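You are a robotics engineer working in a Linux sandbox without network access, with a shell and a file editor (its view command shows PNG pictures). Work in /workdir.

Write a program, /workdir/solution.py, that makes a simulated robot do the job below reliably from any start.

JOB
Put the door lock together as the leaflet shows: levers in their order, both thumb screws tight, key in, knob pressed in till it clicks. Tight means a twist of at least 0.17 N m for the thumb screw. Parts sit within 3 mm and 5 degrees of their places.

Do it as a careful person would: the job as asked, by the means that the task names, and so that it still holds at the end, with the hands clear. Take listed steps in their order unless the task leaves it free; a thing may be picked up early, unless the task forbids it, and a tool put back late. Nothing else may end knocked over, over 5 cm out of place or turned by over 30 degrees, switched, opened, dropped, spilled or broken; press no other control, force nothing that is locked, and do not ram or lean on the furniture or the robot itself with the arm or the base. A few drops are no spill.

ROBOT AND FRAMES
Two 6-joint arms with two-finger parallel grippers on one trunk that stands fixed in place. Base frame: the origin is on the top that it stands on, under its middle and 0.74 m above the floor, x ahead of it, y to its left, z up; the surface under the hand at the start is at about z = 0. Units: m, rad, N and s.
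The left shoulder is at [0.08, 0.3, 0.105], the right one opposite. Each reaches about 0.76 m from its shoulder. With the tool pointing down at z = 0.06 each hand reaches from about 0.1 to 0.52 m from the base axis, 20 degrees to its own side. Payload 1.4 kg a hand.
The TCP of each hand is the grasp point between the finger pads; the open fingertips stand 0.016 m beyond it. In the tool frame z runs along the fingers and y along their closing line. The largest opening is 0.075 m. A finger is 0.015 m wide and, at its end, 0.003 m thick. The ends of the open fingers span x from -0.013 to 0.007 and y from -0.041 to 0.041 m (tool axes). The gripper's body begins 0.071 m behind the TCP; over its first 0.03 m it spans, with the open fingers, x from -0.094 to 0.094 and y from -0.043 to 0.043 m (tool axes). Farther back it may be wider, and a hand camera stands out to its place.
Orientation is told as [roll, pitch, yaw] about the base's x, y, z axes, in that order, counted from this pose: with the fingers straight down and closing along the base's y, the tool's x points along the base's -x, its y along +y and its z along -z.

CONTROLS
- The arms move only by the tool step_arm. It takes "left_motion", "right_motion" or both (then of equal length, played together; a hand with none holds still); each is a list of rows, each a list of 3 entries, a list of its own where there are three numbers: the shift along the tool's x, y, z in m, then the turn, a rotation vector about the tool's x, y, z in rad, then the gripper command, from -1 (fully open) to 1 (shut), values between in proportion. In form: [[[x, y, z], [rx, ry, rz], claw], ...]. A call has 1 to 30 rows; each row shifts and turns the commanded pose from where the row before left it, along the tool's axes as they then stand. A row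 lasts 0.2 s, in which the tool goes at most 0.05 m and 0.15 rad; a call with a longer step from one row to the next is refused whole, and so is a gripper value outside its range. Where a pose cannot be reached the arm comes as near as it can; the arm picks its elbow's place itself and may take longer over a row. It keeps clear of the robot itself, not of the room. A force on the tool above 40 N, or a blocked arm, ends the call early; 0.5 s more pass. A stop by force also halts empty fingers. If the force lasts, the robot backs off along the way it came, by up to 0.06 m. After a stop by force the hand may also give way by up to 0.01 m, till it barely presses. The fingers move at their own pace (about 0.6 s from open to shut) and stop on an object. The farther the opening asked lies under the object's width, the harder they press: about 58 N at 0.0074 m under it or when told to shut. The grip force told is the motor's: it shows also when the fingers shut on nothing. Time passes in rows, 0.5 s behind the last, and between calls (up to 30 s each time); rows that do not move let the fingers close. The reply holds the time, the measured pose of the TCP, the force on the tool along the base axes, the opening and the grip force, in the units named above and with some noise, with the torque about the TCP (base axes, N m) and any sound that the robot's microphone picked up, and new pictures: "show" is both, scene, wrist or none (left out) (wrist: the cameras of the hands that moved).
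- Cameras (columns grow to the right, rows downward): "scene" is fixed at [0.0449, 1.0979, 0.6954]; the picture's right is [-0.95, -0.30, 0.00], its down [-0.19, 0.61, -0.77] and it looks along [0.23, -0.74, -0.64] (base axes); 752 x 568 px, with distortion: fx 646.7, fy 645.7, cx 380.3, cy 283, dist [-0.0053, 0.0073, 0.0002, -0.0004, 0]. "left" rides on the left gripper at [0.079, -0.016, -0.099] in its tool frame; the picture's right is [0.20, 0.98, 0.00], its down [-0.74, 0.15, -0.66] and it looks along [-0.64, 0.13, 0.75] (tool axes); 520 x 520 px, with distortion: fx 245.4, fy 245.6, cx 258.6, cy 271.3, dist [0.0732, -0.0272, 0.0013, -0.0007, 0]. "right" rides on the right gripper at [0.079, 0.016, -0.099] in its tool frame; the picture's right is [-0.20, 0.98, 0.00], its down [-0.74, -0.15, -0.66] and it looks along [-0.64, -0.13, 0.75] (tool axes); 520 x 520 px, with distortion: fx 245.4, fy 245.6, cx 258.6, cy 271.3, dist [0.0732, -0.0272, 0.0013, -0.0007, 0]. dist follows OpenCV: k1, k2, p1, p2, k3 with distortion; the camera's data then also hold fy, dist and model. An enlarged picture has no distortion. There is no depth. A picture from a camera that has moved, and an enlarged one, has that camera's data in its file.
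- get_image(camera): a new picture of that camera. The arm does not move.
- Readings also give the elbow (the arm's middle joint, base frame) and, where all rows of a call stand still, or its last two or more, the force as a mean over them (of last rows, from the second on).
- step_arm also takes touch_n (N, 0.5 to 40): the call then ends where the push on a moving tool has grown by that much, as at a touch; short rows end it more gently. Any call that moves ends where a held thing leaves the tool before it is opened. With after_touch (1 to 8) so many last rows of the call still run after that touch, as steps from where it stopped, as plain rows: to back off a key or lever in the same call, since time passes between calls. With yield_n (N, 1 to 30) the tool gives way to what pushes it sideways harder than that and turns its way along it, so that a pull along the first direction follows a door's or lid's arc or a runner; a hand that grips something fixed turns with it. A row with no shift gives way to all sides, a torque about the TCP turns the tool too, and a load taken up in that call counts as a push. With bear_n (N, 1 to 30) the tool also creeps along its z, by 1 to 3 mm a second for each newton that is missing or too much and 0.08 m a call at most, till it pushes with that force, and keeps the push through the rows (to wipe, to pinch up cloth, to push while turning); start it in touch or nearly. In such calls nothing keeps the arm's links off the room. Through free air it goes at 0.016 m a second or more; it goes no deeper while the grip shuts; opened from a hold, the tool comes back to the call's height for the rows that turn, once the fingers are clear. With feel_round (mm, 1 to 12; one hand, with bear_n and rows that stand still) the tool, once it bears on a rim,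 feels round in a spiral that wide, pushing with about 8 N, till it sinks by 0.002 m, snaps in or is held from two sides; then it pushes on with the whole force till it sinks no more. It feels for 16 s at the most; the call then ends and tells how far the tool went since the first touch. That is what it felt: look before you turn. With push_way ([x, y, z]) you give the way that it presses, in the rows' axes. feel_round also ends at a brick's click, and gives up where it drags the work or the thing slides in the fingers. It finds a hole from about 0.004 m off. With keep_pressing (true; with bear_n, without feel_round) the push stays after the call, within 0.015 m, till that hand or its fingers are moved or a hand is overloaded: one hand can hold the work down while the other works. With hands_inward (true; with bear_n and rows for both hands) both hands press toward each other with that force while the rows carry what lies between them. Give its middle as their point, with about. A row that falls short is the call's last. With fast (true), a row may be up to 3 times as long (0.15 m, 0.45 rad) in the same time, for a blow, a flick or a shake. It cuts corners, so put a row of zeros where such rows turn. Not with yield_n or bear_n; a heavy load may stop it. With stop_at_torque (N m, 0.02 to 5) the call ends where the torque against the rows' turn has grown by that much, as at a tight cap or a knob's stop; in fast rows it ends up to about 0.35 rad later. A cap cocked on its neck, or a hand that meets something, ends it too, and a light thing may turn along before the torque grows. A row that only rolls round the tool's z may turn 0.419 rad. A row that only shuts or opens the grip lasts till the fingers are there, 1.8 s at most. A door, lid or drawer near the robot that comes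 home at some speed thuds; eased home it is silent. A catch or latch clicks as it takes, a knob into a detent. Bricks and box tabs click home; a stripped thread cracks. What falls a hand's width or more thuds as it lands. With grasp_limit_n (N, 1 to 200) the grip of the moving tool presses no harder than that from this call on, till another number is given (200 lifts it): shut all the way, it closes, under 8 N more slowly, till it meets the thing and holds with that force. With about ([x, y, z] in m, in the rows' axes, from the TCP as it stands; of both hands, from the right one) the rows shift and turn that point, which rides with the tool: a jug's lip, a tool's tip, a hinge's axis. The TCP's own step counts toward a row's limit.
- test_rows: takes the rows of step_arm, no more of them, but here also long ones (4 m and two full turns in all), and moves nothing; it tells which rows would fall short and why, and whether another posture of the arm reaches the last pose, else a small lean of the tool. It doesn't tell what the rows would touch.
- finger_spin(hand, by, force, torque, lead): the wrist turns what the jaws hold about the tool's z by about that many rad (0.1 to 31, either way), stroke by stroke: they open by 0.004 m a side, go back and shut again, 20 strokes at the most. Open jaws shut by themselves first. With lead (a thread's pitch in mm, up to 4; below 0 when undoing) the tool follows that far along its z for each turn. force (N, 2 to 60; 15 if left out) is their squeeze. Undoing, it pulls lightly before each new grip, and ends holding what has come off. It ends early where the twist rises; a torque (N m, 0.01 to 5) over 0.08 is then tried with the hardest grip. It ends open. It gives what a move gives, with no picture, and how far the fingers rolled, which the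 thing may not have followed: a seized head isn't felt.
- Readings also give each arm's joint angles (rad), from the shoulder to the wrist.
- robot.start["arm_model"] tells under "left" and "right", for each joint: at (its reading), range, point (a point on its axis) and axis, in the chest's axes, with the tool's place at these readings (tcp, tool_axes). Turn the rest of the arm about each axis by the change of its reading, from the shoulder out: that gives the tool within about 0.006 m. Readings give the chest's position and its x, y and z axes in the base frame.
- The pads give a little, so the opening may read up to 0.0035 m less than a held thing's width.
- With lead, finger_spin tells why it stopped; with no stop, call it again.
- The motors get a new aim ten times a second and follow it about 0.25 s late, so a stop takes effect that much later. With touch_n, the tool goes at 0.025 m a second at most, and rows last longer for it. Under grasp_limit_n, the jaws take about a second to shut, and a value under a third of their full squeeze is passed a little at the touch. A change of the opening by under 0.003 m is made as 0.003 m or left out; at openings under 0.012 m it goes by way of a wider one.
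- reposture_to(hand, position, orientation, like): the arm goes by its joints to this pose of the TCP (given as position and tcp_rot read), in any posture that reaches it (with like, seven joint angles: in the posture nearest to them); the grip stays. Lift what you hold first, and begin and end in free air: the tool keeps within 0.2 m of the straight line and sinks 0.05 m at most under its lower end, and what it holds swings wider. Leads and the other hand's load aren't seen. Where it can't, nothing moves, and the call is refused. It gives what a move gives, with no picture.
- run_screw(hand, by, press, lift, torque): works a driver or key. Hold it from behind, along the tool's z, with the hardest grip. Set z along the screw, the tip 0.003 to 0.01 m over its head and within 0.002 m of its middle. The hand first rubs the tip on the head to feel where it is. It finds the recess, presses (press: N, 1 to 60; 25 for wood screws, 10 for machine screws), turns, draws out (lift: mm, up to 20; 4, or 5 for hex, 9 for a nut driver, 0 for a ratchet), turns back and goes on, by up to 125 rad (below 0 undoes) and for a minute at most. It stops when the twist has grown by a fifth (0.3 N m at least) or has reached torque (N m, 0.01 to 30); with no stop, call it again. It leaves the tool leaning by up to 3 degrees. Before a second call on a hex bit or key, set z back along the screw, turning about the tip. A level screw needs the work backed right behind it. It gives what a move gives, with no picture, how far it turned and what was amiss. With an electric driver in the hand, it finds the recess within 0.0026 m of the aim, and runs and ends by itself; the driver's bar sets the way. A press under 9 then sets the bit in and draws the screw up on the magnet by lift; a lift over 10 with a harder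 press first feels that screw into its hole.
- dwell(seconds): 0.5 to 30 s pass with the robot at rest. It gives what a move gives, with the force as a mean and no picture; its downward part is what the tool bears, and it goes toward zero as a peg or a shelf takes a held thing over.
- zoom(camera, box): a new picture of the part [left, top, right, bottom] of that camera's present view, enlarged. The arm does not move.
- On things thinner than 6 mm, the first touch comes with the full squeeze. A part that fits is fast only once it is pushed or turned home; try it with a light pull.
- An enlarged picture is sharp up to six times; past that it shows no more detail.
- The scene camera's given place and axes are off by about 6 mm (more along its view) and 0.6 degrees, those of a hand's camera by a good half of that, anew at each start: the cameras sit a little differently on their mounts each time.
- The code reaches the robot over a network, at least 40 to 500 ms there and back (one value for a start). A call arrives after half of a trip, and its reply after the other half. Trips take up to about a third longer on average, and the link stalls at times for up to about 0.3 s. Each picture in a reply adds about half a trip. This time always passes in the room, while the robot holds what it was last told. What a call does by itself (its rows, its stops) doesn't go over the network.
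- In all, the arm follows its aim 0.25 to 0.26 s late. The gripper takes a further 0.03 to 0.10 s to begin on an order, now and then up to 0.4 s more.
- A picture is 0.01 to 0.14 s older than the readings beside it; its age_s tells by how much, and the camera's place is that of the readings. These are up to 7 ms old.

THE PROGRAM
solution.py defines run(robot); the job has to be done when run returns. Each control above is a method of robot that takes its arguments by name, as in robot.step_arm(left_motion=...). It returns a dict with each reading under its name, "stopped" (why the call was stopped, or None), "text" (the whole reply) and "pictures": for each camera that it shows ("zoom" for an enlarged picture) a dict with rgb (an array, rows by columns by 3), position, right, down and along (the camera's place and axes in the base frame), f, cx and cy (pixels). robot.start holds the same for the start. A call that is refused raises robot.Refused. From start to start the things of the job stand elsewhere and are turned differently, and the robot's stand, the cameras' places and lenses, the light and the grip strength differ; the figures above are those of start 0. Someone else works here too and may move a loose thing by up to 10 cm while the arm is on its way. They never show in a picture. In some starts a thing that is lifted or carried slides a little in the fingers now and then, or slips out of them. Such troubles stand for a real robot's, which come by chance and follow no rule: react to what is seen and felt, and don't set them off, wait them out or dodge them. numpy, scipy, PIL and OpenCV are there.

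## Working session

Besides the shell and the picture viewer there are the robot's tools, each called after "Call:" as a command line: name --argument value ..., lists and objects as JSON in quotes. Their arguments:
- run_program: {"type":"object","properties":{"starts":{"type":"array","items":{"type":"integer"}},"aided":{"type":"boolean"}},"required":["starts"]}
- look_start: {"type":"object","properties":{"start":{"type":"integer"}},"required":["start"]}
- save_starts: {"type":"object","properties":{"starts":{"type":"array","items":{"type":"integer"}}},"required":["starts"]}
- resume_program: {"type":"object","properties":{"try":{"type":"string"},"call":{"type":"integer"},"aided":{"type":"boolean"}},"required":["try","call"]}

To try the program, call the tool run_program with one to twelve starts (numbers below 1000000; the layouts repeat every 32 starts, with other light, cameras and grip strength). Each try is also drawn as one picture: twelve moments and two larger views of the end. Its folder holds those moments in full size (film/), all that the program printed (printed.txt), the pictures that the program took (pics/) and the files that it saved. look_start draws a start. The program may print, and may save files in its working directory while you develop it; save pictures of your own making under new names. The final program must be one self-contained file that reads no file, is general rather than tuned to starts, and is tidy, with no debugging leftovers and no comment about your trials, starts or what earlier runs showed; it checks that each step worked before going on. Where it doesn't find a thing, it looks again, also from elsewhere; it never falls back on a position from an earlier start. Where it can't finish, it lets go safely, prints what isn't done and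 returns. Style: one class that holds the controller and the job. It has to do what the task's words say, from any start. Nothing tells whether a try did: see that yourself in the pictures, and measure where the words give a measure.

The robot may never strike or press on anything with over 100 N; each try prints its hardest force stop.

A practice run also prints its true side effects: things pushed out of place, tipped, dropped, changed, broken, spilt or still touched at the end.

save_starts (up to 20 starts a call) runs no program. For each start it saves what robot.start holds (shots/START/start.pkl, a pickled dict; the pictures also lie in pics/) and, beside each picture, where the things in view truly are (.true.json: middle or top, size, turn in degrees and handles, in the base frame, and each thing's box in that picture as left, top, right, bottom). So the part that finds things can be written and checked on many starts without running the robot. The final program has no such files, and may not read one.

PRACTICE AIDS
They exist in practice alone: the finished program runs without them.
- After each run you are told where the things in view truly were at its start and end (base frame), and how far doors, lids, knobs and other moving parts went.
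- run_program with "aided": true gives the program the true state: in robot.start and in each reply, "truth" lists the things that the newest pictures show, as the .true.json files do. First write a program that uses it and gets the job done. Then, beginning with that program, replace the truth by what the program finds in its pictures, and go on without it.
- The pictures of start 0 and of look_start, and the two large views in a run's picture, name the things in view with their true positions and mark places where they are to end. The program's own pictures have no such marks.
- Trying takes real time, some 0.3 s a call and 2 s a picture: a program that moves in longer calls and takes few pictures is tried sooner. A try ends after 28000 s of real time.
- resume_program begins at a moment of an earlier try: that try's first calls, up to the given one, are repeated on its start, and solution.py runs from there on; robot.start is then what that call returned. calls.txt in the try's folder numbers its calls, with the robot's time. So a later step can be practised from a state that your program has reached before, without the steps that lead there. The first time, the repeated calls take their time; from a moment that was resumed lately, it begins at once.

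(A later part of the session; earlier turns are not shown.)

```bash
cd /workdir && cat src/p0_head.py src/p2_parts.py src/p7_job.py
```

```text
"""Puts the door lock together with the left arm, guided by its hand camera.

Things are found by fitting their known edges to the pictures. The lock case is the frame of reference
(origin under its middle, x toward the bolt ends, z up); each sight of it also corrects the arm's model.
"""
from functools import lru_cache
from types import SimpleNamespace as NS

import cv2
import numpy as np
from scipy import ndimage
from scipy.spatial import cKDTree
from scipy.spatial.transform import Rotation

MM, DEG = 1e-3, np.pi / 180
X, Y, Z = np.eye(3)


# ---------------------------------------------------------------- poses

def unit(v):
    v = np.asarray(v, float)
    return v / np.maximum(np.linalg.norm(v, axis=-1, keepdims=True), 1e-12)


def norm(v):
    return np.linalg.norm(v, axis=-1)


def turn(vector):
    vector = np.array(vector, float)
    return Rotation.from_rotvec(vector.reshape(-1, 3)).as_matrix().reshape(vector.shape + (3,))


def turn_of(p):
    return Rotation.from_matrix(p[..., :3, :3].reshape(-1, 3, 3)).as_rotvec().reshape(p.shape[:-2] + (3,))


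def pose(place=(0, 0, 0), axes=np.eye(3)):
    out = np.zeros(np.broadcast_shapes(np.shape(place)[:-1], np.shape(axes)[:-2]) + (4, 4))
    out[..., :3, :3], out[..., :3, 3], out[..., 3, 3] = axes, place, 1
    return out


def spun(vector):
    return pose(axes=turn(vector))


def inv(p):
    back = np.swapaxes(p[..., :3, :3], -1, -2)
    return pose(-(back @ p[..., :3, 3:])[..., 0], back)


def carry(p, points):
    """Points given in a pose's frame (or in each of several poses), in the outer frame."""
    points = np.asarray(points)
    return points @ np.swapaxes(p[..., :3, :3], -1, -2) + (p[..., None, :3, 3] if points.ndim > 1 else p[..., :3, 3])


def nudged(p, twist, pivot):
    """The pose turned about a pivot and shifted, both in the outer frame."""
    return pose(pivot + twist[..., :3], turn(twist[..., 3:])) @ pose(-pivot) @ p


def twist_to(p, q, pivot):
    """The twist about a pivot that takes pose p to pose q."""
    change = pose(-pivot) @ q @ inv(p) @ pose(pivot)
    return np.concatenate([change[..., :3, 3], turn_of(change)], -1)


def squared_up(axes):
    u, _, v = np.linalg.svd(axes)
    return u @ v


def spread(shift, angle, most=np.inf):
    """An information matrix from standard deviations in mm and degrees, each up to a limit."""
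    return np.diag(np.minimum(np.r_[np.broadcast_to(shift, 3) * MM, np.broadcast_to(angle, 3) * DEG], most) ** -2.0)


def loosened(info, doubt):
    """What a fit tells about the same pose in another view, given the doubt between the views."""
    return np.linalg.inv(3 * np.linalg.inv(info) + np.linalg.inv(doubt))


# ---------------------------------------------------------------- the lock, its board and the hand

PILLARS = ((-58, -2), (52, 2))
SPINDLE, KEYHOLE = (-20, 26), (-5, -41)
TABLE = -12 * MM
TIP = 16 * MM
LEAFLET = pose((-0.08, 0.18, -0.009), turn(-29 * DEG * X))  # about where its near lower corner stands


def tipped(roll, pitch):
    return turn(Y * pitch * DEG) @ turn(X * roll * DEG)


def case_solids():
    solids = [prism(rect(-75.75, 75.75, -51.8, 51.8), 0, 27), prism(rect(-72, 72, -48.1, 48.1), 7, 27, cut=True),
              prism(rect(72, 75.75, 14.2, 37.8), 7, 27, cut=True), prism(rect(72, 75.75, -34.7, -9.3), 7, 27, cut=True),
              lathe([(8.2, 4), (8.2, 7)], SPINDLE, cut=True), lathe([(4, 4), (4, 7)], KEYHOLE, cut=True),
              lathe([(7, 7), (7, 10.2), (2.95, 10.2), (2.95, 24.6), (1.9, 26.6)], (-55, -22)),
              *post(18, -22, 2.95, 2.95, 7, 25.2, 26.5, 1.3)]
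    for at in PILLARS:
        solids += [lathe([(5.9, 7), (5.9, 26.15)], at), lathe([(2.9, 10), (2.9, 26.15)], at, cut=True)]
    for y in (18.4, 33.6):
        solids += [prism(rect(21, 29, y - 2.95, y + 2.95), 7, 16.6), prism(rect(-72, -60.2, y - 1.5, y + 1.5), 7, 14.5)]
    return solids


def latch_solids():
    return [prism(rect(-67.5, -5.2, -20.8, 20.8), 0, 11.9), prism(rect(-63.3, -10.5, -17.25, 17.25), 0, 11.9, cut=True),
            prism(rect(-5.2, 33.4, -3.8, 3.8), 0, 11.9),
            prism([(33.4, -10.7), (55.2, -10.7), (67.2, 8), (67.2, 10.7), (33.4, 10.7)], 0, 18.8)]


def follower_solids():
    return [lathe([(7.5, 0), (7.5, 3), (8.95, 3), (8.95, 22.8), (7.45, 22.8), (7.45, 26.8), (6.6, 28)]),
            prism(rect(-4.33, 4.33, -4.33, 4.33), 0, 28, cut=True),
            prism(rect(-16.9, -12.5, -13.9, 13.9), 3.1, 14.9), prism(rect(-12.5, -5, -4.05, 4.05), 3.1, 14.9)]


def spring_solids():
    return [lathe([(5.5, 0), (5.5, 26)])]


def dead_bolt_solids():
    return [prism(rect(-62.5, 25.1, -11.9, 11.9), 0, 3.85), prism(rect(25.1, 62.3, -11.9, 11.9), 0, 18.9),
            prism(rect(-13.2, -2.6, -3.77, 3.77), 0, 3.85, cut=True)]


def lever_solids(belly, notch):
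    def corner(x, y, start):
        return [(x + 4.9 * np.cos(a), y + 4.9 * np.sin(a)) for a in (start + np.linspace(0, 90, 5)) * DEG]

    ring = (corner(-45.1, -6.1, 180) + [(-10.4, -11), (-0.3, belly), (17.8, belly), (26, -11)]
            + corner(45.1, -6.1, 270) + corner(45.1, 6.1, 0) + corner(-45.1, 6.1, 90))
    return [prism(ring, 0, 4.35), lathe([(3.65, 0), (3.65, 4.35)], (-41, 0), cut=True),
            prism(rect(24.4, 39.4, -4.15, 4.15), 0, 4.35, cut=True), prism(rect(39, 45, notch - 2.07, notch + 2.07), 0, 4.35, cut=True)]


def cover_solids():
    x, y = KEYHOLE
    return [prism(rect(-75.8, 75.8, -51.8, 51.8), 0, 3), lathe([(14.8, 3), (14.8, 15)], SPINDLE),
            lathe([(8.9, 0), (8.9, 15)], SPINDLE, cut=True), lathe([(3.9, 0), (3.9, 3)], KEYHOLE, cut=True),
            prism(rect(-18.5, x, y - 2.35, y + 2.35), 0, 3, cut=True),
            *(lathe([(3.5, 0), (3.5, 3)], at, cut=True) for at in PILLARS)]


def screw_solids():
    return [lathe([(2.5, 0), (2.5, 11.2), (11.35, 11.2), (11.35, 23.4), (9.9, 25)])]


def key_solids():
    a = np.linspace(0, 2 * np.pi, 300)
    return [lathe([(3, 0), (3, 51)]), prism(rect(-12.5, -2, -1.7, 1.7), 4, 20),
            wire(np.c_[10.65 * np.sin(a), 0 * a, 62 - 10.65 * np.cos(a)], 2.4)]


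def knob_solids():
    ball = [(23 * np.cos(a), 67 + 17.7 * np.sin(a)) for a in np.linspace(-65, 85, 16) * DEG]
    return [prism(rect(-2.8, 2.8, -2.8, 2.8), 0, 2, top=rect(-4, 4, -4, 4)), prism(rect(-4, 4, -4, 4), 2, 36),
            lathe([(12, 36), (12, 38), (8.4, 41), (8.4, 50.9)] + ball)]


def board_shapes():
    """The board, the battens round the case and the rests for the parts."""
    blocks = [(-400, 400, -165, 165, -12, 0), (-50, 50, 53, 63, 0, 6), (-50, 50, -63, -53, 0, 6), (77, 87, -20, 20, 0, 6),
              (-87, -77, -20, 20, 0, 6), (-262, -232, 11, 19, 0, 3), (168, 178, 60, 130, 0, 12), (246, 256, 60, 130, 0, 12)]
    blocks += [(x - 5, x + 5, y - 8, y + 8, 0, 9) for x in (159, 202) for y in (-20, -75, -130)]
    rests = [[prism(rect(-184, -140, -3, 33), 0, 4), lathe([(8.2, 0), (8.2, 4)], (-162, 15), cut=True)],
             [prism(rect(-362, -334, 1, 29), 0, 40), prism(rect(-352.8, -343.2, 10.2, 19.8), 0, 40, cut=True)],
             [prism(rect(-105, -15, -137, -113), 0, 14), *(lathe([(3.2, 0), (3.2, 14)], (x, -125), cut=True) for x in (-91, -29))],
             [prism(rect(36, 76, -137, -113), 0, 28), lathe([(4, 0), (4, 28)], (56, -125), cut=True),
              prism(rect(42, 56, -127.4, -122.6), 0, 28, cut=True)]]
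    return [block(*size) for size in blocks] + [build(solids, pitch=2, cell=0.8) for solids in rests]


FINGER = np.array([(16, -5.7, 5.7, 0, 2.9), (-11, -29.2, 6.3, 0.76, 7.3), (-40, -54.3, 6.6, 2.5, 19),
                   (-54, -80, 7, 3, 26), (-71, -95, 7, 3, 30)])  # z, then x from .. to, then y from .. to


def finger_shape(side):
    rings = [rect(x0, x1, side * y0, side * y1) for _, x0, x1, y0, y1 in FINGER]
    shape = build([prism(rings[i + 1], FINGER[i + 1, 0], FINGER[i, 0], top=rings[i]) for i in range(4)], cell=0.8)
    plain = shape.edge[:, 2] > -36 * MM
    shape.edge, shape.way = shape.edge[plain], shape.way[plain]
    return shape


@lru_cache
def hand_points(opening):
    """Points (m) on the fingers, the gripper's body and the camera in the tool's frame, with the room each needs."""
    points = []
    for z in (16, 14, 11.5, 9, 6, 3, 0, -4, -8, -13, -19, -26, -34, -43, -54, -64):
        x0, x1, y0, y1 = (np.interp(-z, -FINGER[:, 0], column) for column in FINGER.T[1:])
        for x in np.linspace(x0, x1, 5 if z > -10 else 7):
            points += [(x, side * (opening / MM / 2 + y), z, (16 - z) / 14) for y in (y0, y1) for side in (-1, 1)]
    points += [(x, y, z, 8) for x in np.linspace(-93, 7, 8) for y in np.linspace(-43, 43, 7) for z in (-72, -98)]
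    points += [(x, -16, -99, 20) for x in (30, 55, 79)] + [(-82, 0, -110, 20), (-44, 0, -125, 38)]
    return np.array(points) * MM


def pinch(point, across, width, depth, cost=0.0, turns=(0,)):
    """Grips across a point from all round, the fingertips so far past it: the tool's pose, the width and a cost."""
    start = pose(np.array(point) * MM, np.c_[np.cross(across, -Z), across, -Z])
    grips = [spun(a * DEG * Z) @ start @ spun(flip * Z) @ spun(lean * DEG * Y) @ pose((depth * MM - TIP) * Z)
             for a in turns for flip in (0, np.pi) for lean in np.arange(0, 360, 9)]
    return [(grip, width * MM, cost) for grip in grips]


def make_part(solids, seat, sill, rests, grips, fold=1, hue=None, level=False, clear=0.3, proud=0, lead=0):
    """A part of the lock.

    seat: its place; sill: how far above that it enters its closest fit; proud: how far it stands out when merely set in;
    lead: how far along the case it is kept off its place till it is past the sill; rests: how it can lie (roll, pitch);
    fold: its symmetry; level: its edges do not tell its height and tilt; clear: the merit from which a sight of it counts.
    """
    shape = build(solids)
    grips = [(grip, width, cost) for grip, width, cost in grips
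             if distance(shape, carry(grip, hand_points(round(width + 3 * MM, 3))[:, :3]), MM).min() > 0.6 * MM]
    grips, widths, costs = (np.array(each) for each in zip(*grips))
    count = min(fold, 48)
    return NS(shape=shape, seat=pose(np.array(seat) * MM), sill=sill * MM, proud=proud * MM, lead=lead * MM * X,
              rests=[tipped(*rest) for rest in rests], homes=[], grips=grips, widths=widths, costs=costs, fold=fold,
              turns=spun(np.outer(np.arange(count) * 2 * np.pi / count, Z)), hue=hue, sway=np.array([1, 1, 1e-4, 0.005, 0.005, 1]) ** level, clear=clear, sure=1.2 * clear)


def lock_parts():
    """The parts in the order of the leaflet."""
    flat, sides, half = [(0, 0), (180, 0)], [(90, 0), (-90, 0)], np.arange(0, 180, 10)
    grips = [grip for x in (10, 14, 18, 22) for depth in (3, 0) for grip in pinch((x, 0, 6), Y, 7.6, depth, abs(x - 14) / 20 + (3 - depth) / 3)]
    grips += pinch((43, 0, 9), Y, 21.4, 3, 1.5) + pinch((-14, 0, 6), Y, 41.6, 2, 1.5)
    parts = {'latch bolt': make_part(latch_solids(), (24.7, 26, 7), 20, [(0, 0), (180, -4)], grips, hue=38)}
    grips = pinch((0, 0, 16), Y, 17.9, 4, 0, half) + pinch((0, 0, 20), Y, 17.9, 3.5, 0.5, half) + pinch((-4, 0, 10), X, 25.9, 3, 0.8)
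    parts['follower'] = make_part(follower_solids(), (*SPINDLE, 4), 3, flat + [(0, -90), (90, 15), (-90, 15)], grips, hue=22)
    grips = pinch((0, 0, 18.5), Y, 11, 3.5) + pinch((0, 0, 18.5), Y, 11, 1.8, 1.5)
    grips += [(pose(13 * MM * Z, tipped(0, -90) @ turn(Z * 90 * DEG)) @ g, w, c) for g, w, c in pinch(0 * Z, Y, 26, 3, 2)[:1]]
    spring = parts['spring'] = make_part(spring_solids(), (-71, 26, 12.5), 20, [(0, 90)], grips, np.inf, level=True, clear=0.19, lead=3)
    spring.seat[:3, :3] = tipped(0, 90)
    spring.turns = np.vstack([spring.turns, pose(26 * MM * Z, tipped(0, 180)) @ spring.turns])
    grips = [grip for x in (32, 36) for depth in (3.5, 0) for grip in pinch((x, 0, 9.5), Y, 23.8, depth, (3.5 - depth) / 5)]
    grips += pinch((43.7, 0, 11.5), X, 37.2, 3, 1) + pinch((17, 0, 2), Y, 23.8, 1.2, 2) + pinch((46, 0, 9.5), Y, 23.8, 3.5, 1)
    parts['dead bolt'] = make_part(dead_bolt_solids(), (26.7, -22, 7), 20, [(0, 0), (180, -9)] + sides, grips)
    grips = pinch((-18, 0, 2.2), Y, 22, 3.7) + pinch((-18, 0, 2.2), Y, 22, 1.4, 1)
    for name, belly, notch, z, hue in (('brass', -9.5, -2.08, 10.9, 38), ('copper', -8, 0, 15.3, 23), ('blue', -6.5, 2.08, 19.6, 214)):
        parts[name + ' lever'] = make_part(lever_solids(belly, notch), (-14, -22, z), 26 - z, flat, grips, hue=hue, proud=1)
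    grips = [grip for a in range(-45, 46, 15) for grip in pinch((0, 0, 9), turn(Z * (37.6 + a) * DEG) @ Y, 29.6, 4, (a / 40) ** 2)]
    parts['cover'] = make_part(cover_solids(), (0, 0, 27), 3, [(0, 0)], [(pose(np.r_[SPINDLE, 0] * MM) @ g, w, c) for g, w, c in grips])
    for name, at in zip(('first screw', 'second screw'), PILLARS):
        parts[name] = make_part(screw_solids(), (*at, 18.8), 9, flat + [(0, 90), (0, 70), (0, 52)], pinch((0, 0, 18), Y, 22.7, 4), np.inf,
                                hue=38, clear=0.27, proud=4.7)
    grips = pinch((0, 0, 62), Y, 4.8, 8) + pinch((0, 0, 62), X, 26.1, 1.5, 1)
    key = parts['key'] = make_part(key_solids(), (KEYHOLE[0] - 0.5, KEYHOLE[1], 4), 26, sides, grips, clear=0.25)
    key.homes = [pose((0.056, -0.125, 0), tipped(roll, pitch)) for roll in (-2, 2) for pitch in (-4, 2)]
    grips = [grip for grip in pinch((0, 0, 67), Y, 46, 9, 0, half[:9]) if unit(grip[0][:3, :3] @ (79, -16, -106))[2] < 0.87]  # tip in sight
    grips += pinch((0, 0, 26), Y, 9, 3, 4)
    parts['knob'] = make_part(knob_solids(), (*SPINDLE, 6), 26, [(0, 73), (0, 88), (0, 0)], grips, 4, proud=4)
    return parts


    # ------------------------------------------------------------ tightening and pressing

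    def upright(self, tip):
        """The tool's pose with the fingers straight down, their tips at a point and the wrist unrolled."""
        tools = pose(tip + TIP * Z) @ spun(np.outer(np.arange(0, 360, 5) * DEG, Z)) @ spun(np.pi * Y)
        q, reached = self.solve(tools)
        return tools[np.argmin(np.abs(q[:, 5]) + 9 * ~reached)]

    def come_over(self, tool, opening):
        """Bring the empty hand to rest just above a pose at the lock, checking by sight."""
        self.opening = opening
        if not any(self.travel(self.above(tool, rise)) for rise in (0.03, 0.04)):
            raise Stuck('the hand found no way to the lock')
        self.anchor(self.look(self.case.middle, 0.15))
        self.settle(pose(0.014 * Z) @ tool)
        self.see_lock(self.look(self.case.middle, 0.12))
        self.settle(pose(0.005 * Z) @ tool)

    def tighten(self, name):
        """Turn a screw down in strokes till the jaws slip on its head with enough twist. Tells whether it got tight."""
        arc = self.upright(carry(self.parts[name].seat, 0.0167 * Z)) @ spun(np.outer(np.linspace(-1.65, 1.65, 34), Z))
        self.come_over(arc[0], 0.034)
        self.shift(arc[0], 0.003, False)
        path, twists, idle, squeeze, tight = self.solve(arc)[0], [0.0], [], 40, False
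        for stroke in range(24):
            if stroke:
                self.set_fingers(0, grasp_limit_n=squeeze if stroke > 2 else 15)
            self.glide(path[1:], 0.04, False)
            stopped = self.reply['stopped']
            (twists if stroke else idle).append(self.reply['left_wrist_torque'][2])  # idle strokes show the arm's own friction
            self.set_fingers(0.034, grasp_limit_n=200)
            friction = np.mean(np.abs(idle))
            tight = stroke > 3 and sorted(twists)[-2] - friction > TIGHT
            if tight or stopped:
                break
            squeeze += 8 * bool(TIGHT / 2 < twists[-1] - friction < TIGHT)
            self.glide(path[-2::-1], 0.042, False)
            idle.append(self.reply['left_wrist_torque'][2])
            self.shake(path[0])
        self.lift(0.03 * Z)
        return tight

    def press(self, name):
        """Press on a part's top with the fingertips, ever harder, till it clicks. Tells whether it did."""
        shape, place = self.things[name]
        tool = self.upright(carry(place, shape.high[2] * Z))
        self.come_over(tool, 0.012)
        self.shift(pose(-2 * MM * Z) @ tool, 0.002, False)
        rest = self.command
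        _, axes, points = self.arm(self.q)
        give = -self.jacobian(axes, points, carry(tool, TIP * Z))[2] / STIFFNESS
        for force in range(8, 37, 4):
            if not self.play(np.linspace(self.command, rest + force * give, 5)[1:]) or self.clicked:
                break
        if not self.astray:
            self.play(np.linspace(self.command, rest, 9)[1:])
        self.lift(0.025 * Z)
        return self.clicked

    # ------------------------------------------------------------ the job

    def fasten(self, name):
        """Tighten a screw that is set in; set it in anew if it does not take."""
        for _ in range(3):
            if self.tighten(name):
                self.note(name, self.parts[name].seat)
                return
            if not self.sits(name, 7 * MM, 1.4):
                self.seated.remove(name)
                self.fit_part(name)
        raise Stuck(f'the {name} would not get tight')

    def click_in(self, name):
        if not (self.clicked or self.press(name) or self.press(name)):
            raise Stuck(f'the {name} did not click')

    def withdraw(self):
        """Set down what the hand holds and take the hand away from the lock."""
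        if self.holding():
            self.lift((self.entry(self.held.name, self.tool() @ self.held.grip) + 0.012) * Z)
            self.put_down()
        self.held = None
        self.travel(self.home)

    def work(self):
        steps = [(f'put in the {name}', self.fit_part, name) for name in self.parts]
        steps[-2:-2] = [(f'tighten the {name}', self.fasten, name) for name in ('first screw', 'second screw')]
        steps.append(('press the knob in', self.click_in, 'knob'))
        try:
            self.find_lock()
            self.find_leaflet()
            self.find_parts()
            while steps:
                _, step, name = steps[0]
                step(name)
                steps.pop(0)
            print('The lock is put together.')
        except (Stuck, self.robot.Refused) as trouble:
            print(f'Stopped: {trouble}. Not done: ' + ', '.join(step[0] for step in steps) + '.')
        self.withdraw()


def run(robot):
    Locksmith(robot).work()
```

```bash
cd /workdir && cat src/p4_ctrl.py
```

```text
# ---------------------------------------------------------------- the robot at work

JOINTS = [0, 1, 3, 4, 5, 6]
MID = np.array([0, 0.4, 1.5, 1.2, 1.57, 0])
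SHOULDER, WRIST = np.array([(0, 1, 0, 0, 0, 0), (0, 0, 0, 1, 1, 1)])
DRAG = np.array([5, 14, 14, 10, 12, 12]) * 1e-3  # how far a moving joint trails its command
SHAKE = np.array([7, 18, 18, -13, 15, 14]) * 1e-3  # a change of command that just frees a resting joint
STIFFNESS = np.array([80, 80, 80, 10, 10, 10])  # N m a radian
WIDE = 0.075
TIGHT = 0.21  # the twist (N m) from which a screw counts as tight, with room for the reading's noise
FIELD = np.array([(0.07, -0.1), (0.65, 0.82)])  # the part of the table that is searched
REACH = 0.59  # how far from its shoulder the left arm can pick a thing up
BALLS = np.array([(0, 45, 5, 19), (0, -45, 5, 19), (-74, 42, -85, 56), (-74, -42, -85, 56), (-22, 42, -75, 56), (-22, -42, -75, 56),
                  (77, -16, -99, 30), (-44, 0, -170, 40)]) * MM  # about the room that the robot keeps between its hand and itself
# Likely size of the arm's flaws. Per joint: offset, gain, give under weight, play; then the stand's and camera's pose.
FLAWS = np.array([[40, 30, 30, 40, 30, 50], [3, 8, 8, 10, 4, 3], [1, 20, 20, 150, 150, 10], [3, 1, 1, 1, 1.5, 1.5],
                  [30, 30, 10, 15, 25, 50], [3.5, 3.5, 3.5, 5, 5, 5]]) * 1e-3


class Stuck(Exception):
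    """The job cannot go on."""


class Locksmith:
    def __init__(self, robot):
        self.robot, self.chance = robot, np.random.default_rng(0)
        start = robot.start
        model = start['arm_model']['left']
        chest = pose(start['chest position'], np.array(start['chest axes']).T)
        self.rest, self.limits = np.array(model['at'])[JOINTS], np.array(model['range'])[JOINTS]
        self.axes = unit(np.array(model['axis'])[JOINTS]) @ chest[:3, :3].T
        self.points = carry(chest, np.array(model['point'])[JOINTS])
        self.flange = chest @ pose(model['tcp'], squared_up(np.array(model['tool_axes']).T))
        self.screws = np.zeros((6, 4, 4))
        self.screws[:, :3, :3] = np.cross(np.eye(3), self.axes[:, None])
        self.screws[:, :3, 3] = np.cross(self.points, self.axes)
        self.stand, self.local, self.flaws, self.sightings = pose((0, 0, TABLE)), np.eye(4), np.zeros((6, 6)), []
        self.way, self.bias, self.opening, self.held, self.blind = np.zeros(6), np.zeros(6), WIDE, None, 0
        self.clicked = self.astray = False
        self.read(start)
        self.command = self.home = self.q
        self.mount = inv(self.chain(self.q)[0]) @ pose_of(start['pictures']['left'])
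        self.mount_seen, self.scene, self.foot = (np.zeros(6), np.zeros((6, 6))), None, None
        self.fingers = [finger_shape(side) for side in (1, -1)]
        self.body = block(-95, 10, -45, 45, -101, -68)
        self.case = build(case_solids(), pitch=1.8)
        self.parts, self.things, self.merits, self.fixed, self.seated = lock_parts(), {}, {}, [], []
        self.bounds, self.floor = [], 0.09  # the hand keeps high up till it is known what lies on the table

    # ------------------------------------------------------------ the arm's model

    def chain(self, q):
        """The tool's pose and the joints' axes and points, as the arm itself reckons them."""
        link, axes, points = np.eye(4), [], []
        for i, screw in enumerate(self.screws):
            angle = (q[..., i] - self.rest[i])[..., None, None]
            link = link @ (np.eye(4) + np.sin(angle) * screw + (1 - np.cos(angle)) * (screw @ screw))
            axes.append(link[..., :3, :3] @ self.axes[i])
            points.append(carry(link, self.points[i]))
        return link @ self.flange, np.stack(axes, -2), np.stack(points, -2)

    def arm(self, q, way=0, flaws=None):
        """The same as they truly lie in the lock's frame, by the flaws known so far."""
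        offset, gain, give, play, stand, _ = np.moveaxis(self.flaws if flaws is None else flaws, -2, 0)
        tool, axes, points = self.chain(q)
        lever = np.sum(np.cross(points - carry(tool, (-0.04, 0, -0.09))[..., None, :], Z) * axes, -1)
        tool, axes, points = self.chain(q + offset + gain * (q - MID) + give * lever + play * way)
        stand = self.local @ self.stand @ pose(stand[..., :3], turn(stand[..., 3:]))
        return stand @ tool, axes @ np.swapaxes(stand[..., :3, :3], -1, -2), carry(stand, points)

    def tool(self):
        return self.arm(self.q, self.way)[0]

    def lens(self, flaws=None):
        """The camera's true pose on the hand."""
        mount = (self.flaws if flaws is None else flaws)[..., 5, :]
        return nudged(self.mount, mount, self.mount[:3, 3])

    @staticmethod
    def jacobian(axes, points, at):
        return np.swapaxes(np.concatenate([np.cross(axes, at[..., None, :] - points), axes], -1), -1, -2)

    def solve(self, goals, seed=None, model=None, firm=1.0, margin=0.03):
        """Joint angles for tool poses and whether they reach them; with `firm` < 1 the tool's lean may give way."""
        model = model or self.arm
        if seed is None:
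            _, axes, points = model(MID)
            out = carry(goals, (-0.044, 0, -0.165)) - points[0]
            heading = np.arctan2(np.sum(out * axes[1], -1), out @ np.cross(axes[1], Z))
            side = (turn(heading[..., None] * Z) @ axes[1])[..., None, :] @ goals[..., :3, :3]
            seed = MID + heading[..., None] * np.eye(6)[0] * np.sign(axes[0, 2])
            seed[..., 5] = np.arctan2(side[..., 0, 0], side[..., 0, 1]) * -np.sign(axes[5, 2])
        low, high = self.limits[:, 0] + margin, self.limits[:, 1] - margin
        q, weight = np.clip(seed + np.zeros(goals.shape[:-2] + (6,)), low, high), np.repeat([1, 0.2 * firm], 3)
        for _ in range(16):
            tool, axes, points = model(q)
            miss = np.concatenate([(goals - tool)[..., :3, 3], turn_of(goals @ inv(tool))], -1) * weight
            if np.abs(miss).max() < 1e-6:
                break
            rates = self.jacobian(axes, points, tool[..., :3, 3]) * weight[:, None]
            for _ in range(2):
                back = np.swapaxes(rates, -1, -2)
                step = np.linalg.solve(back @ rates + 1e-5 * np.eye(6), back @ miss[..., None])[..., 0]
                rates = rates * ~((q <= low) & (step < 0) | (q >= high) & (step > 0))[..., None, :]
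            q = np.clip(q + step / np.maximum(np.abs(step).max(-1, keepdims=True) / 0.4, 1), low, high)
        return q, norm(miss) < 0.3 * MM

    def calibrate(self):
        """Fit the arm's flaws to all sightings of the lock and of the fingers."""
        q, way, seen, pivot, weight = (np.array(v) for v in zip(*self.sightings[:12], *self.sightings[12:][-60:]))
        for _ in range(3):
            trials = self.flaws + np.vstack([np.zeros(36), 1e-5 * np.eye(36)]).reshape(37, 1, 6, 6)
            miss = twist_to(self.arm(q, way, trials)[0] @ self.lens(trials), seen, pivot)
            miss = (weight @ miss[..., None])[..., 0]
            miss = (miss / np.sqrt(1 + np.sum(miss[0] ** 2, -1, keepdims=True) / 30)).reshape(37, -1)
            rates, prior = (miss[0] - miss[1:]) / 1e-5, np.diag(FLAWS.ravel() ** -2.0)
            pull = -prior @ self.flaws.ravel()
            prior[30:, 30:] += self.mount_seen[1]
            pull[30:] += self.mount_seen[1] @ (self.mount_seen[0] - self.flaws[5])
            self.flaws = self.flaws + np.linalg.solve(rates @ rates.T + prior, rates @ miss[0] + pull).reshape(6, 6)

    # ------------------------------------------------------------ moving

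    def read(self, reply):
        self.reply, self.q = reply, np.array(reply['left_joint angles'])[JOINTS]
        self.gap = reply['left_finger_gap']
        self.clicked |= any(sound in reply.get('text', '').partition('heard')[2] for sound in ('click', 'snap'))

    def rows(self, line):
        """The steps of the tool between joint angles."""
        tools = self.chain(np.array(line))[0]
        steps = inv(tools[:-1]) @ tools[1:]
        return [[step[:3, 3].tolist(), spin.tolist(), 1 - 2 * self.opening / WIDE] for step, spin in zip(steps, turn_of(steps))]

    def play(self, commands, **limits):
        """Send joint commands, one a row. Tells whether all were carried out."""
        line = [self.command]
        for command in np.clip(commands, self.limits[:, 0] + 0.002, self.limits[:, 1] - 0.002):
            line += list(np.linspace(line[-1], command, int(self.stride(line[-1], command) / 0.045) + 2)[1:])
        for first in range(0, len(line) - 1, 30):
            self.read(self.robot.step_arm(left_motion=self.rows(line[first:first + 31]), **limits))
            self.command = line[first:first + 31][-1]
            if self.reply['stopped'] or 'out of reach' in self.reply['text']:
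                self.command, self.astray = self.q + self.bias, True
                return False
        return True

    def stride(self, a, b):
        """The length of a step between joint angles: the tool's shift, or its turn at 0.32 m a radian."""
        step = inv(self.chain(a)[0]) @ self.chain(b)[0]
        return np.maximum(norm(step[..., :3, 3]), 0.32 * norm(turn_of(step)))

    def resync(self):
        """After the robot has changed its own command, give it a known one. This needs free air."""
        command = np.clip(self.q + self.bias, self.limits[:, 0] + 0.01, self.limits[:, 1] - 0.01)
        tool = self.chain(command)[0]
        try:
            self.read(self.robot.reposture_to(hand='left', position=tool[:3, 3].tolist(), like=np.insert(command, 2, 0).tolist(),
                                              orientation=Rotation.from_matrix(tool[:3, :3] * (-1, 1, -1)).as_euler('xyz').tolist()))
            self.command, self.astray = command, False
        except self.robot.Refused:
            pass

    def glide(self, path, pace, free=True, **limits):
        """Follow joint angles at so many m a row, leading each joint by its drag. In free air, learn its sag."""
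        path = np.vstack([self.q, path])
        rows = np.r_[0, np.cumsum(self.stride(path[:-1], path[1:]) / pace + 1e-9)]
        times = np.linspace(0, rows[-1], int(np.ceil(rows[-1])) + 1)
        line = np.stack([np.interp(times, rows, column) for column in path.T], 1)
        lead = np.tanh(np.diff(line, axis=0) / 0.002)
        lead = np.vstack([lead[:1], (lead[1:] + lead[:-1]) / 2, lead[-1:]])
        done = self.play(line + self.bias + DRAG * lead, **limits)
        self.way = np.where(np.abs(lead[-1]) > 0.5, np.sign(lead[-1]), self.way)
        if done and free:
            self.learn(path[-1], 0.35 * (np.abs(lead[-1]) > 0.9))
        return done

    def learn(self, aim, gain):
        """Take up a share of each joint's miss, and most of what friction cannot account for."""
        miss = aim - self.q
        self.bias = self.bias + gain * miss + np.sign(miss) * np.maximum(np.abs(miss) - np.where(gain, 0.007, 1.5 * DRAG), 0) * (1 - gain)

    def shake(self, aim, joints=1, free=True, size=2.3, press=0.0):
        """Bring joints to rest at their aims by a dying quiver, which takes the friction out. Else the shoulder only presses."""
        sizes = np.linspace(size, 1, 8) * (-1) ** np.arange(8)
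        still = np.where(SHOULDER, self.q + self.bias + press, self.command)
        self.play(np.where(joints, aim + self.bias, still) + np.outer(np.r_[sizes, 0], SHAKE * joints))
        self.way = self.way * (1 - joints)
        if free:
            self.learn(np.where(joints, aim, self.q), (0.4 + 0.3 * WRIST) * joints)

    def dip(self, angle, free=False):
        """Turn the shoulder alone, which raises or lowers the hand along a true arc. Tells whether nothing held it back."""
        way = np.sign(angle - self.q[1])
        lead = self.bias[1] + way * DRAG[1]
        end = self.q[1] + lead
        while (angle - self.q[1]) * way > 0.003:
            ahead = (end - lead - self.q[1]) * way
            if ahead > 0.02 or self.reply['stopped']:
                return False
            end += way * np.clip((angle - self.q[1]) * way, 0.006, 0.1 if free else max(0.026 - ahead, 0.006))
            command = np.where(SHOULDER, end, self.command)
            self.play(np.linspace(self.command, command, int(norm(command - self.command) / 0.012) + 2)[1:])
        return True

    def line_to(self, goal, count=6):
        """Joint angles along the straight way of the tool to a pose."""
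        here = self.tool()
        way = twist_to(here, goal, here[:3, 3])
        return self.solve(nudged(here, np.outer(np.arange(1, count + 1) / count, way), here[:3, 3]), self.q, margin=0.01)[0]

    def set_fingers(self, opening, **limits):
        self.opening = float(np.clip(opening, 0, WIDE))
        self.play([self.command] * 3, **limits)

    # ------------------------------------------------------------ keeping clear

    def known(self, *skip):
        """All things (shape, pose) that are known to lie on the table."""
        return self.fixed + [thing for name, thing in self.things.items() if name not in skip]

    def room(self, points, skip=(), most=0.03, floor=TABLE):
        """How far points lie from the table and the known things, up to a limit."""
        flat = points.reshape(-1, 3)
        out, low, high = np.minimum(flat[:, 2] - floor, most), flat.min(0), flat.max(0)
        for shape, place in self.known(*skip) + self.bounds:
            middle = carry(place, shape.middle)
            if norm(np.maximum(np.maximum(low - middle, middle - high), 0)) < shape.size / 2 + most:
                out = np.minimum(out, distance(shape, carry(inv(place), flat), most))
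        return out.reshape(points.shape[:-1])

    def clearance(self, q, opening, skip=(), most=0.012, load=None):
        """The least room round the hand, the wrist and a load (points in the tool's frame) at joint angles."""
        tool, axes, points = self.arm(q)
        hand = hand_points(round(opening, 3))
        wrist = np.stack([points[..., 3, :], points[..., 4, :] + 0.03 * axes[..., 4, :], points[..., 5, :]], -2)
        fine, out = hand[:, 3] < 6 * MM, self.room(wrist, skip, 0.045 + most, self.floor).min(-1) - 0.045
        for some in (hand[fine], hand[~fine]):
            out = np.minimum(out, (self.room(carry(tool, some[:, :3]), skip, most + some[:, 3].max(), self.floor) - some[:, 3]).min(-1))
        if load is not None:
            out = np.minimum(out, self.room(carry(tool, load), skip, most).min(-1))
        return np.minimum(out, most)

    def elbow_room(self, q):
        """About how far the hand keeps from the shoulder, the upper arm and the robot's pole."""
        tool, _, points = self.chain(q)
        balls, foot, out = carry(tool, BALLS[:, :3]), self.points[0] * (1, 1, 0), np.inf
        for a, b, radius in ((foot, foot + 0.08 * Z, 0.06), (points[..., 1:2, :], points[..., 2:3, :], 0.03), (0 * X, 0.4 * Z - 0.2 * X, 0.05)):
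            share = np.clip(np.sum((balls - a) * (b - a), -1) / norm(b - a) ** 2, 0, 1)[..., None]
            out = np.minimum(out, (norm(balls - a - share * (b - a)) - BALLS[:, 3]).min(-1) - radius)
        return out

    def allowed(self, path):
        """Whether the robot would follow these joint angles; it is asked only where the hand comes near its body."""
        if self.elbow_room(path).min() > 0.025:
            return True
        line = np.vstack([self.command, path[::-1][::1 + len(path) // 30][::-1] + self.bias])
        return 'fall short' not in self.robot.test_rows(left_motion=self.rows(line))['text']

    def ways_to(self, goal):
        """Paths to joint angles, from the straight one to ever higher and wider ones."""
        ends = np.array([self.q, goal])
        tools, _, points = self.arm(ends)
        out = (tools[:, :3, 3] - points[:, 0]) * (1, 1, 0)
        easier = unit(out) * (np.clip(norm(out), 0.27, np.maximum(norm(out) - 0.06, 0.3)) - norm(out))[:, None]
        for height in (-1, 0.05, 0.07, 0.09, 0.115, 0.14, 0.17, 0.21):
            for drawn in (0 * easier, easier)[:1 + (height > 0.06)]:
                rise = np.maximum(height - tools[:, 2, 3], 0)[:, None] * Z
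                via = self.solve(pose([0.5 * rise + drawn * (norm(out) < 0.27)[:, None] / 4, rise + drawn]) @ tools, ends, firm=0.2)[0]
                marks = np.array([ends[0], via[0, 0], via[1, 0], via[1, 1], via[0, 1], ends[1]])
                counts = (self.stride(marks[:-1], marks[1:]) / 0.012).astype(int) + 2
                yield np.vstack([marks[:1]] + [np.linspace(a, b, n)[1:] for a, b, n in zip(marks, marks[1:], counts)])

    def travel(self, goal):
        """Go to joint angles by the lowest way that keeps clear of everything, also of things that may have been moved."""
        if np.abs(self.bias).max() > (0.15 if self.held else 0.03):  # more than sag: the reckoning of the command has drifted
            self.bias, self.astray = np.zeros(6) + (self.held.sag if self.held else 0), True
        if self.astray:
            self.resync()
        self.local, best = np.eye(4), None
        load = carry(self.held.grip, thinned(self.held.shape.skin, 5 * MM)) if self.held else None
        for path in self.ways_to(goal):
            room = self.clearance(path, max(self.gap, self.opening), most=0.025, load=load)
            gone = np.r_[0, np.cumsum(self.stride(path[:-1], path[1:]))]
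            left, lowest = gone[-1] - gone, carry(self.arm(path)[0], TIP * Z[None] if load is None else load)[..., 2].min(1)
            spare = min((room - np.minimum(np.minimum(room[0] + 0.15 * gone, room[-1] + 0.15 * left) - MM, 0.014)).min(),
                        (lowest - np.minimum(np.minimum(lowest[0] + 0.3 * gone, lowest[-1] + 0.3 * left) - 0.01, 0.04)).min())
            if (best is None or spare > best[0]) and spare > -0.03 and self.allowed(path[1:]):
                best = spare, path, np.minimum(0.004 + 1.3 * room, 0.012 + 0.6 * np.minimum(gone, left))
                if spare >= 0:
                    break
        return best is not None and self.glide(best[1][1:], np.clip(best[2][1:], 0.005, 0.028 if self.held else 0.038))
```

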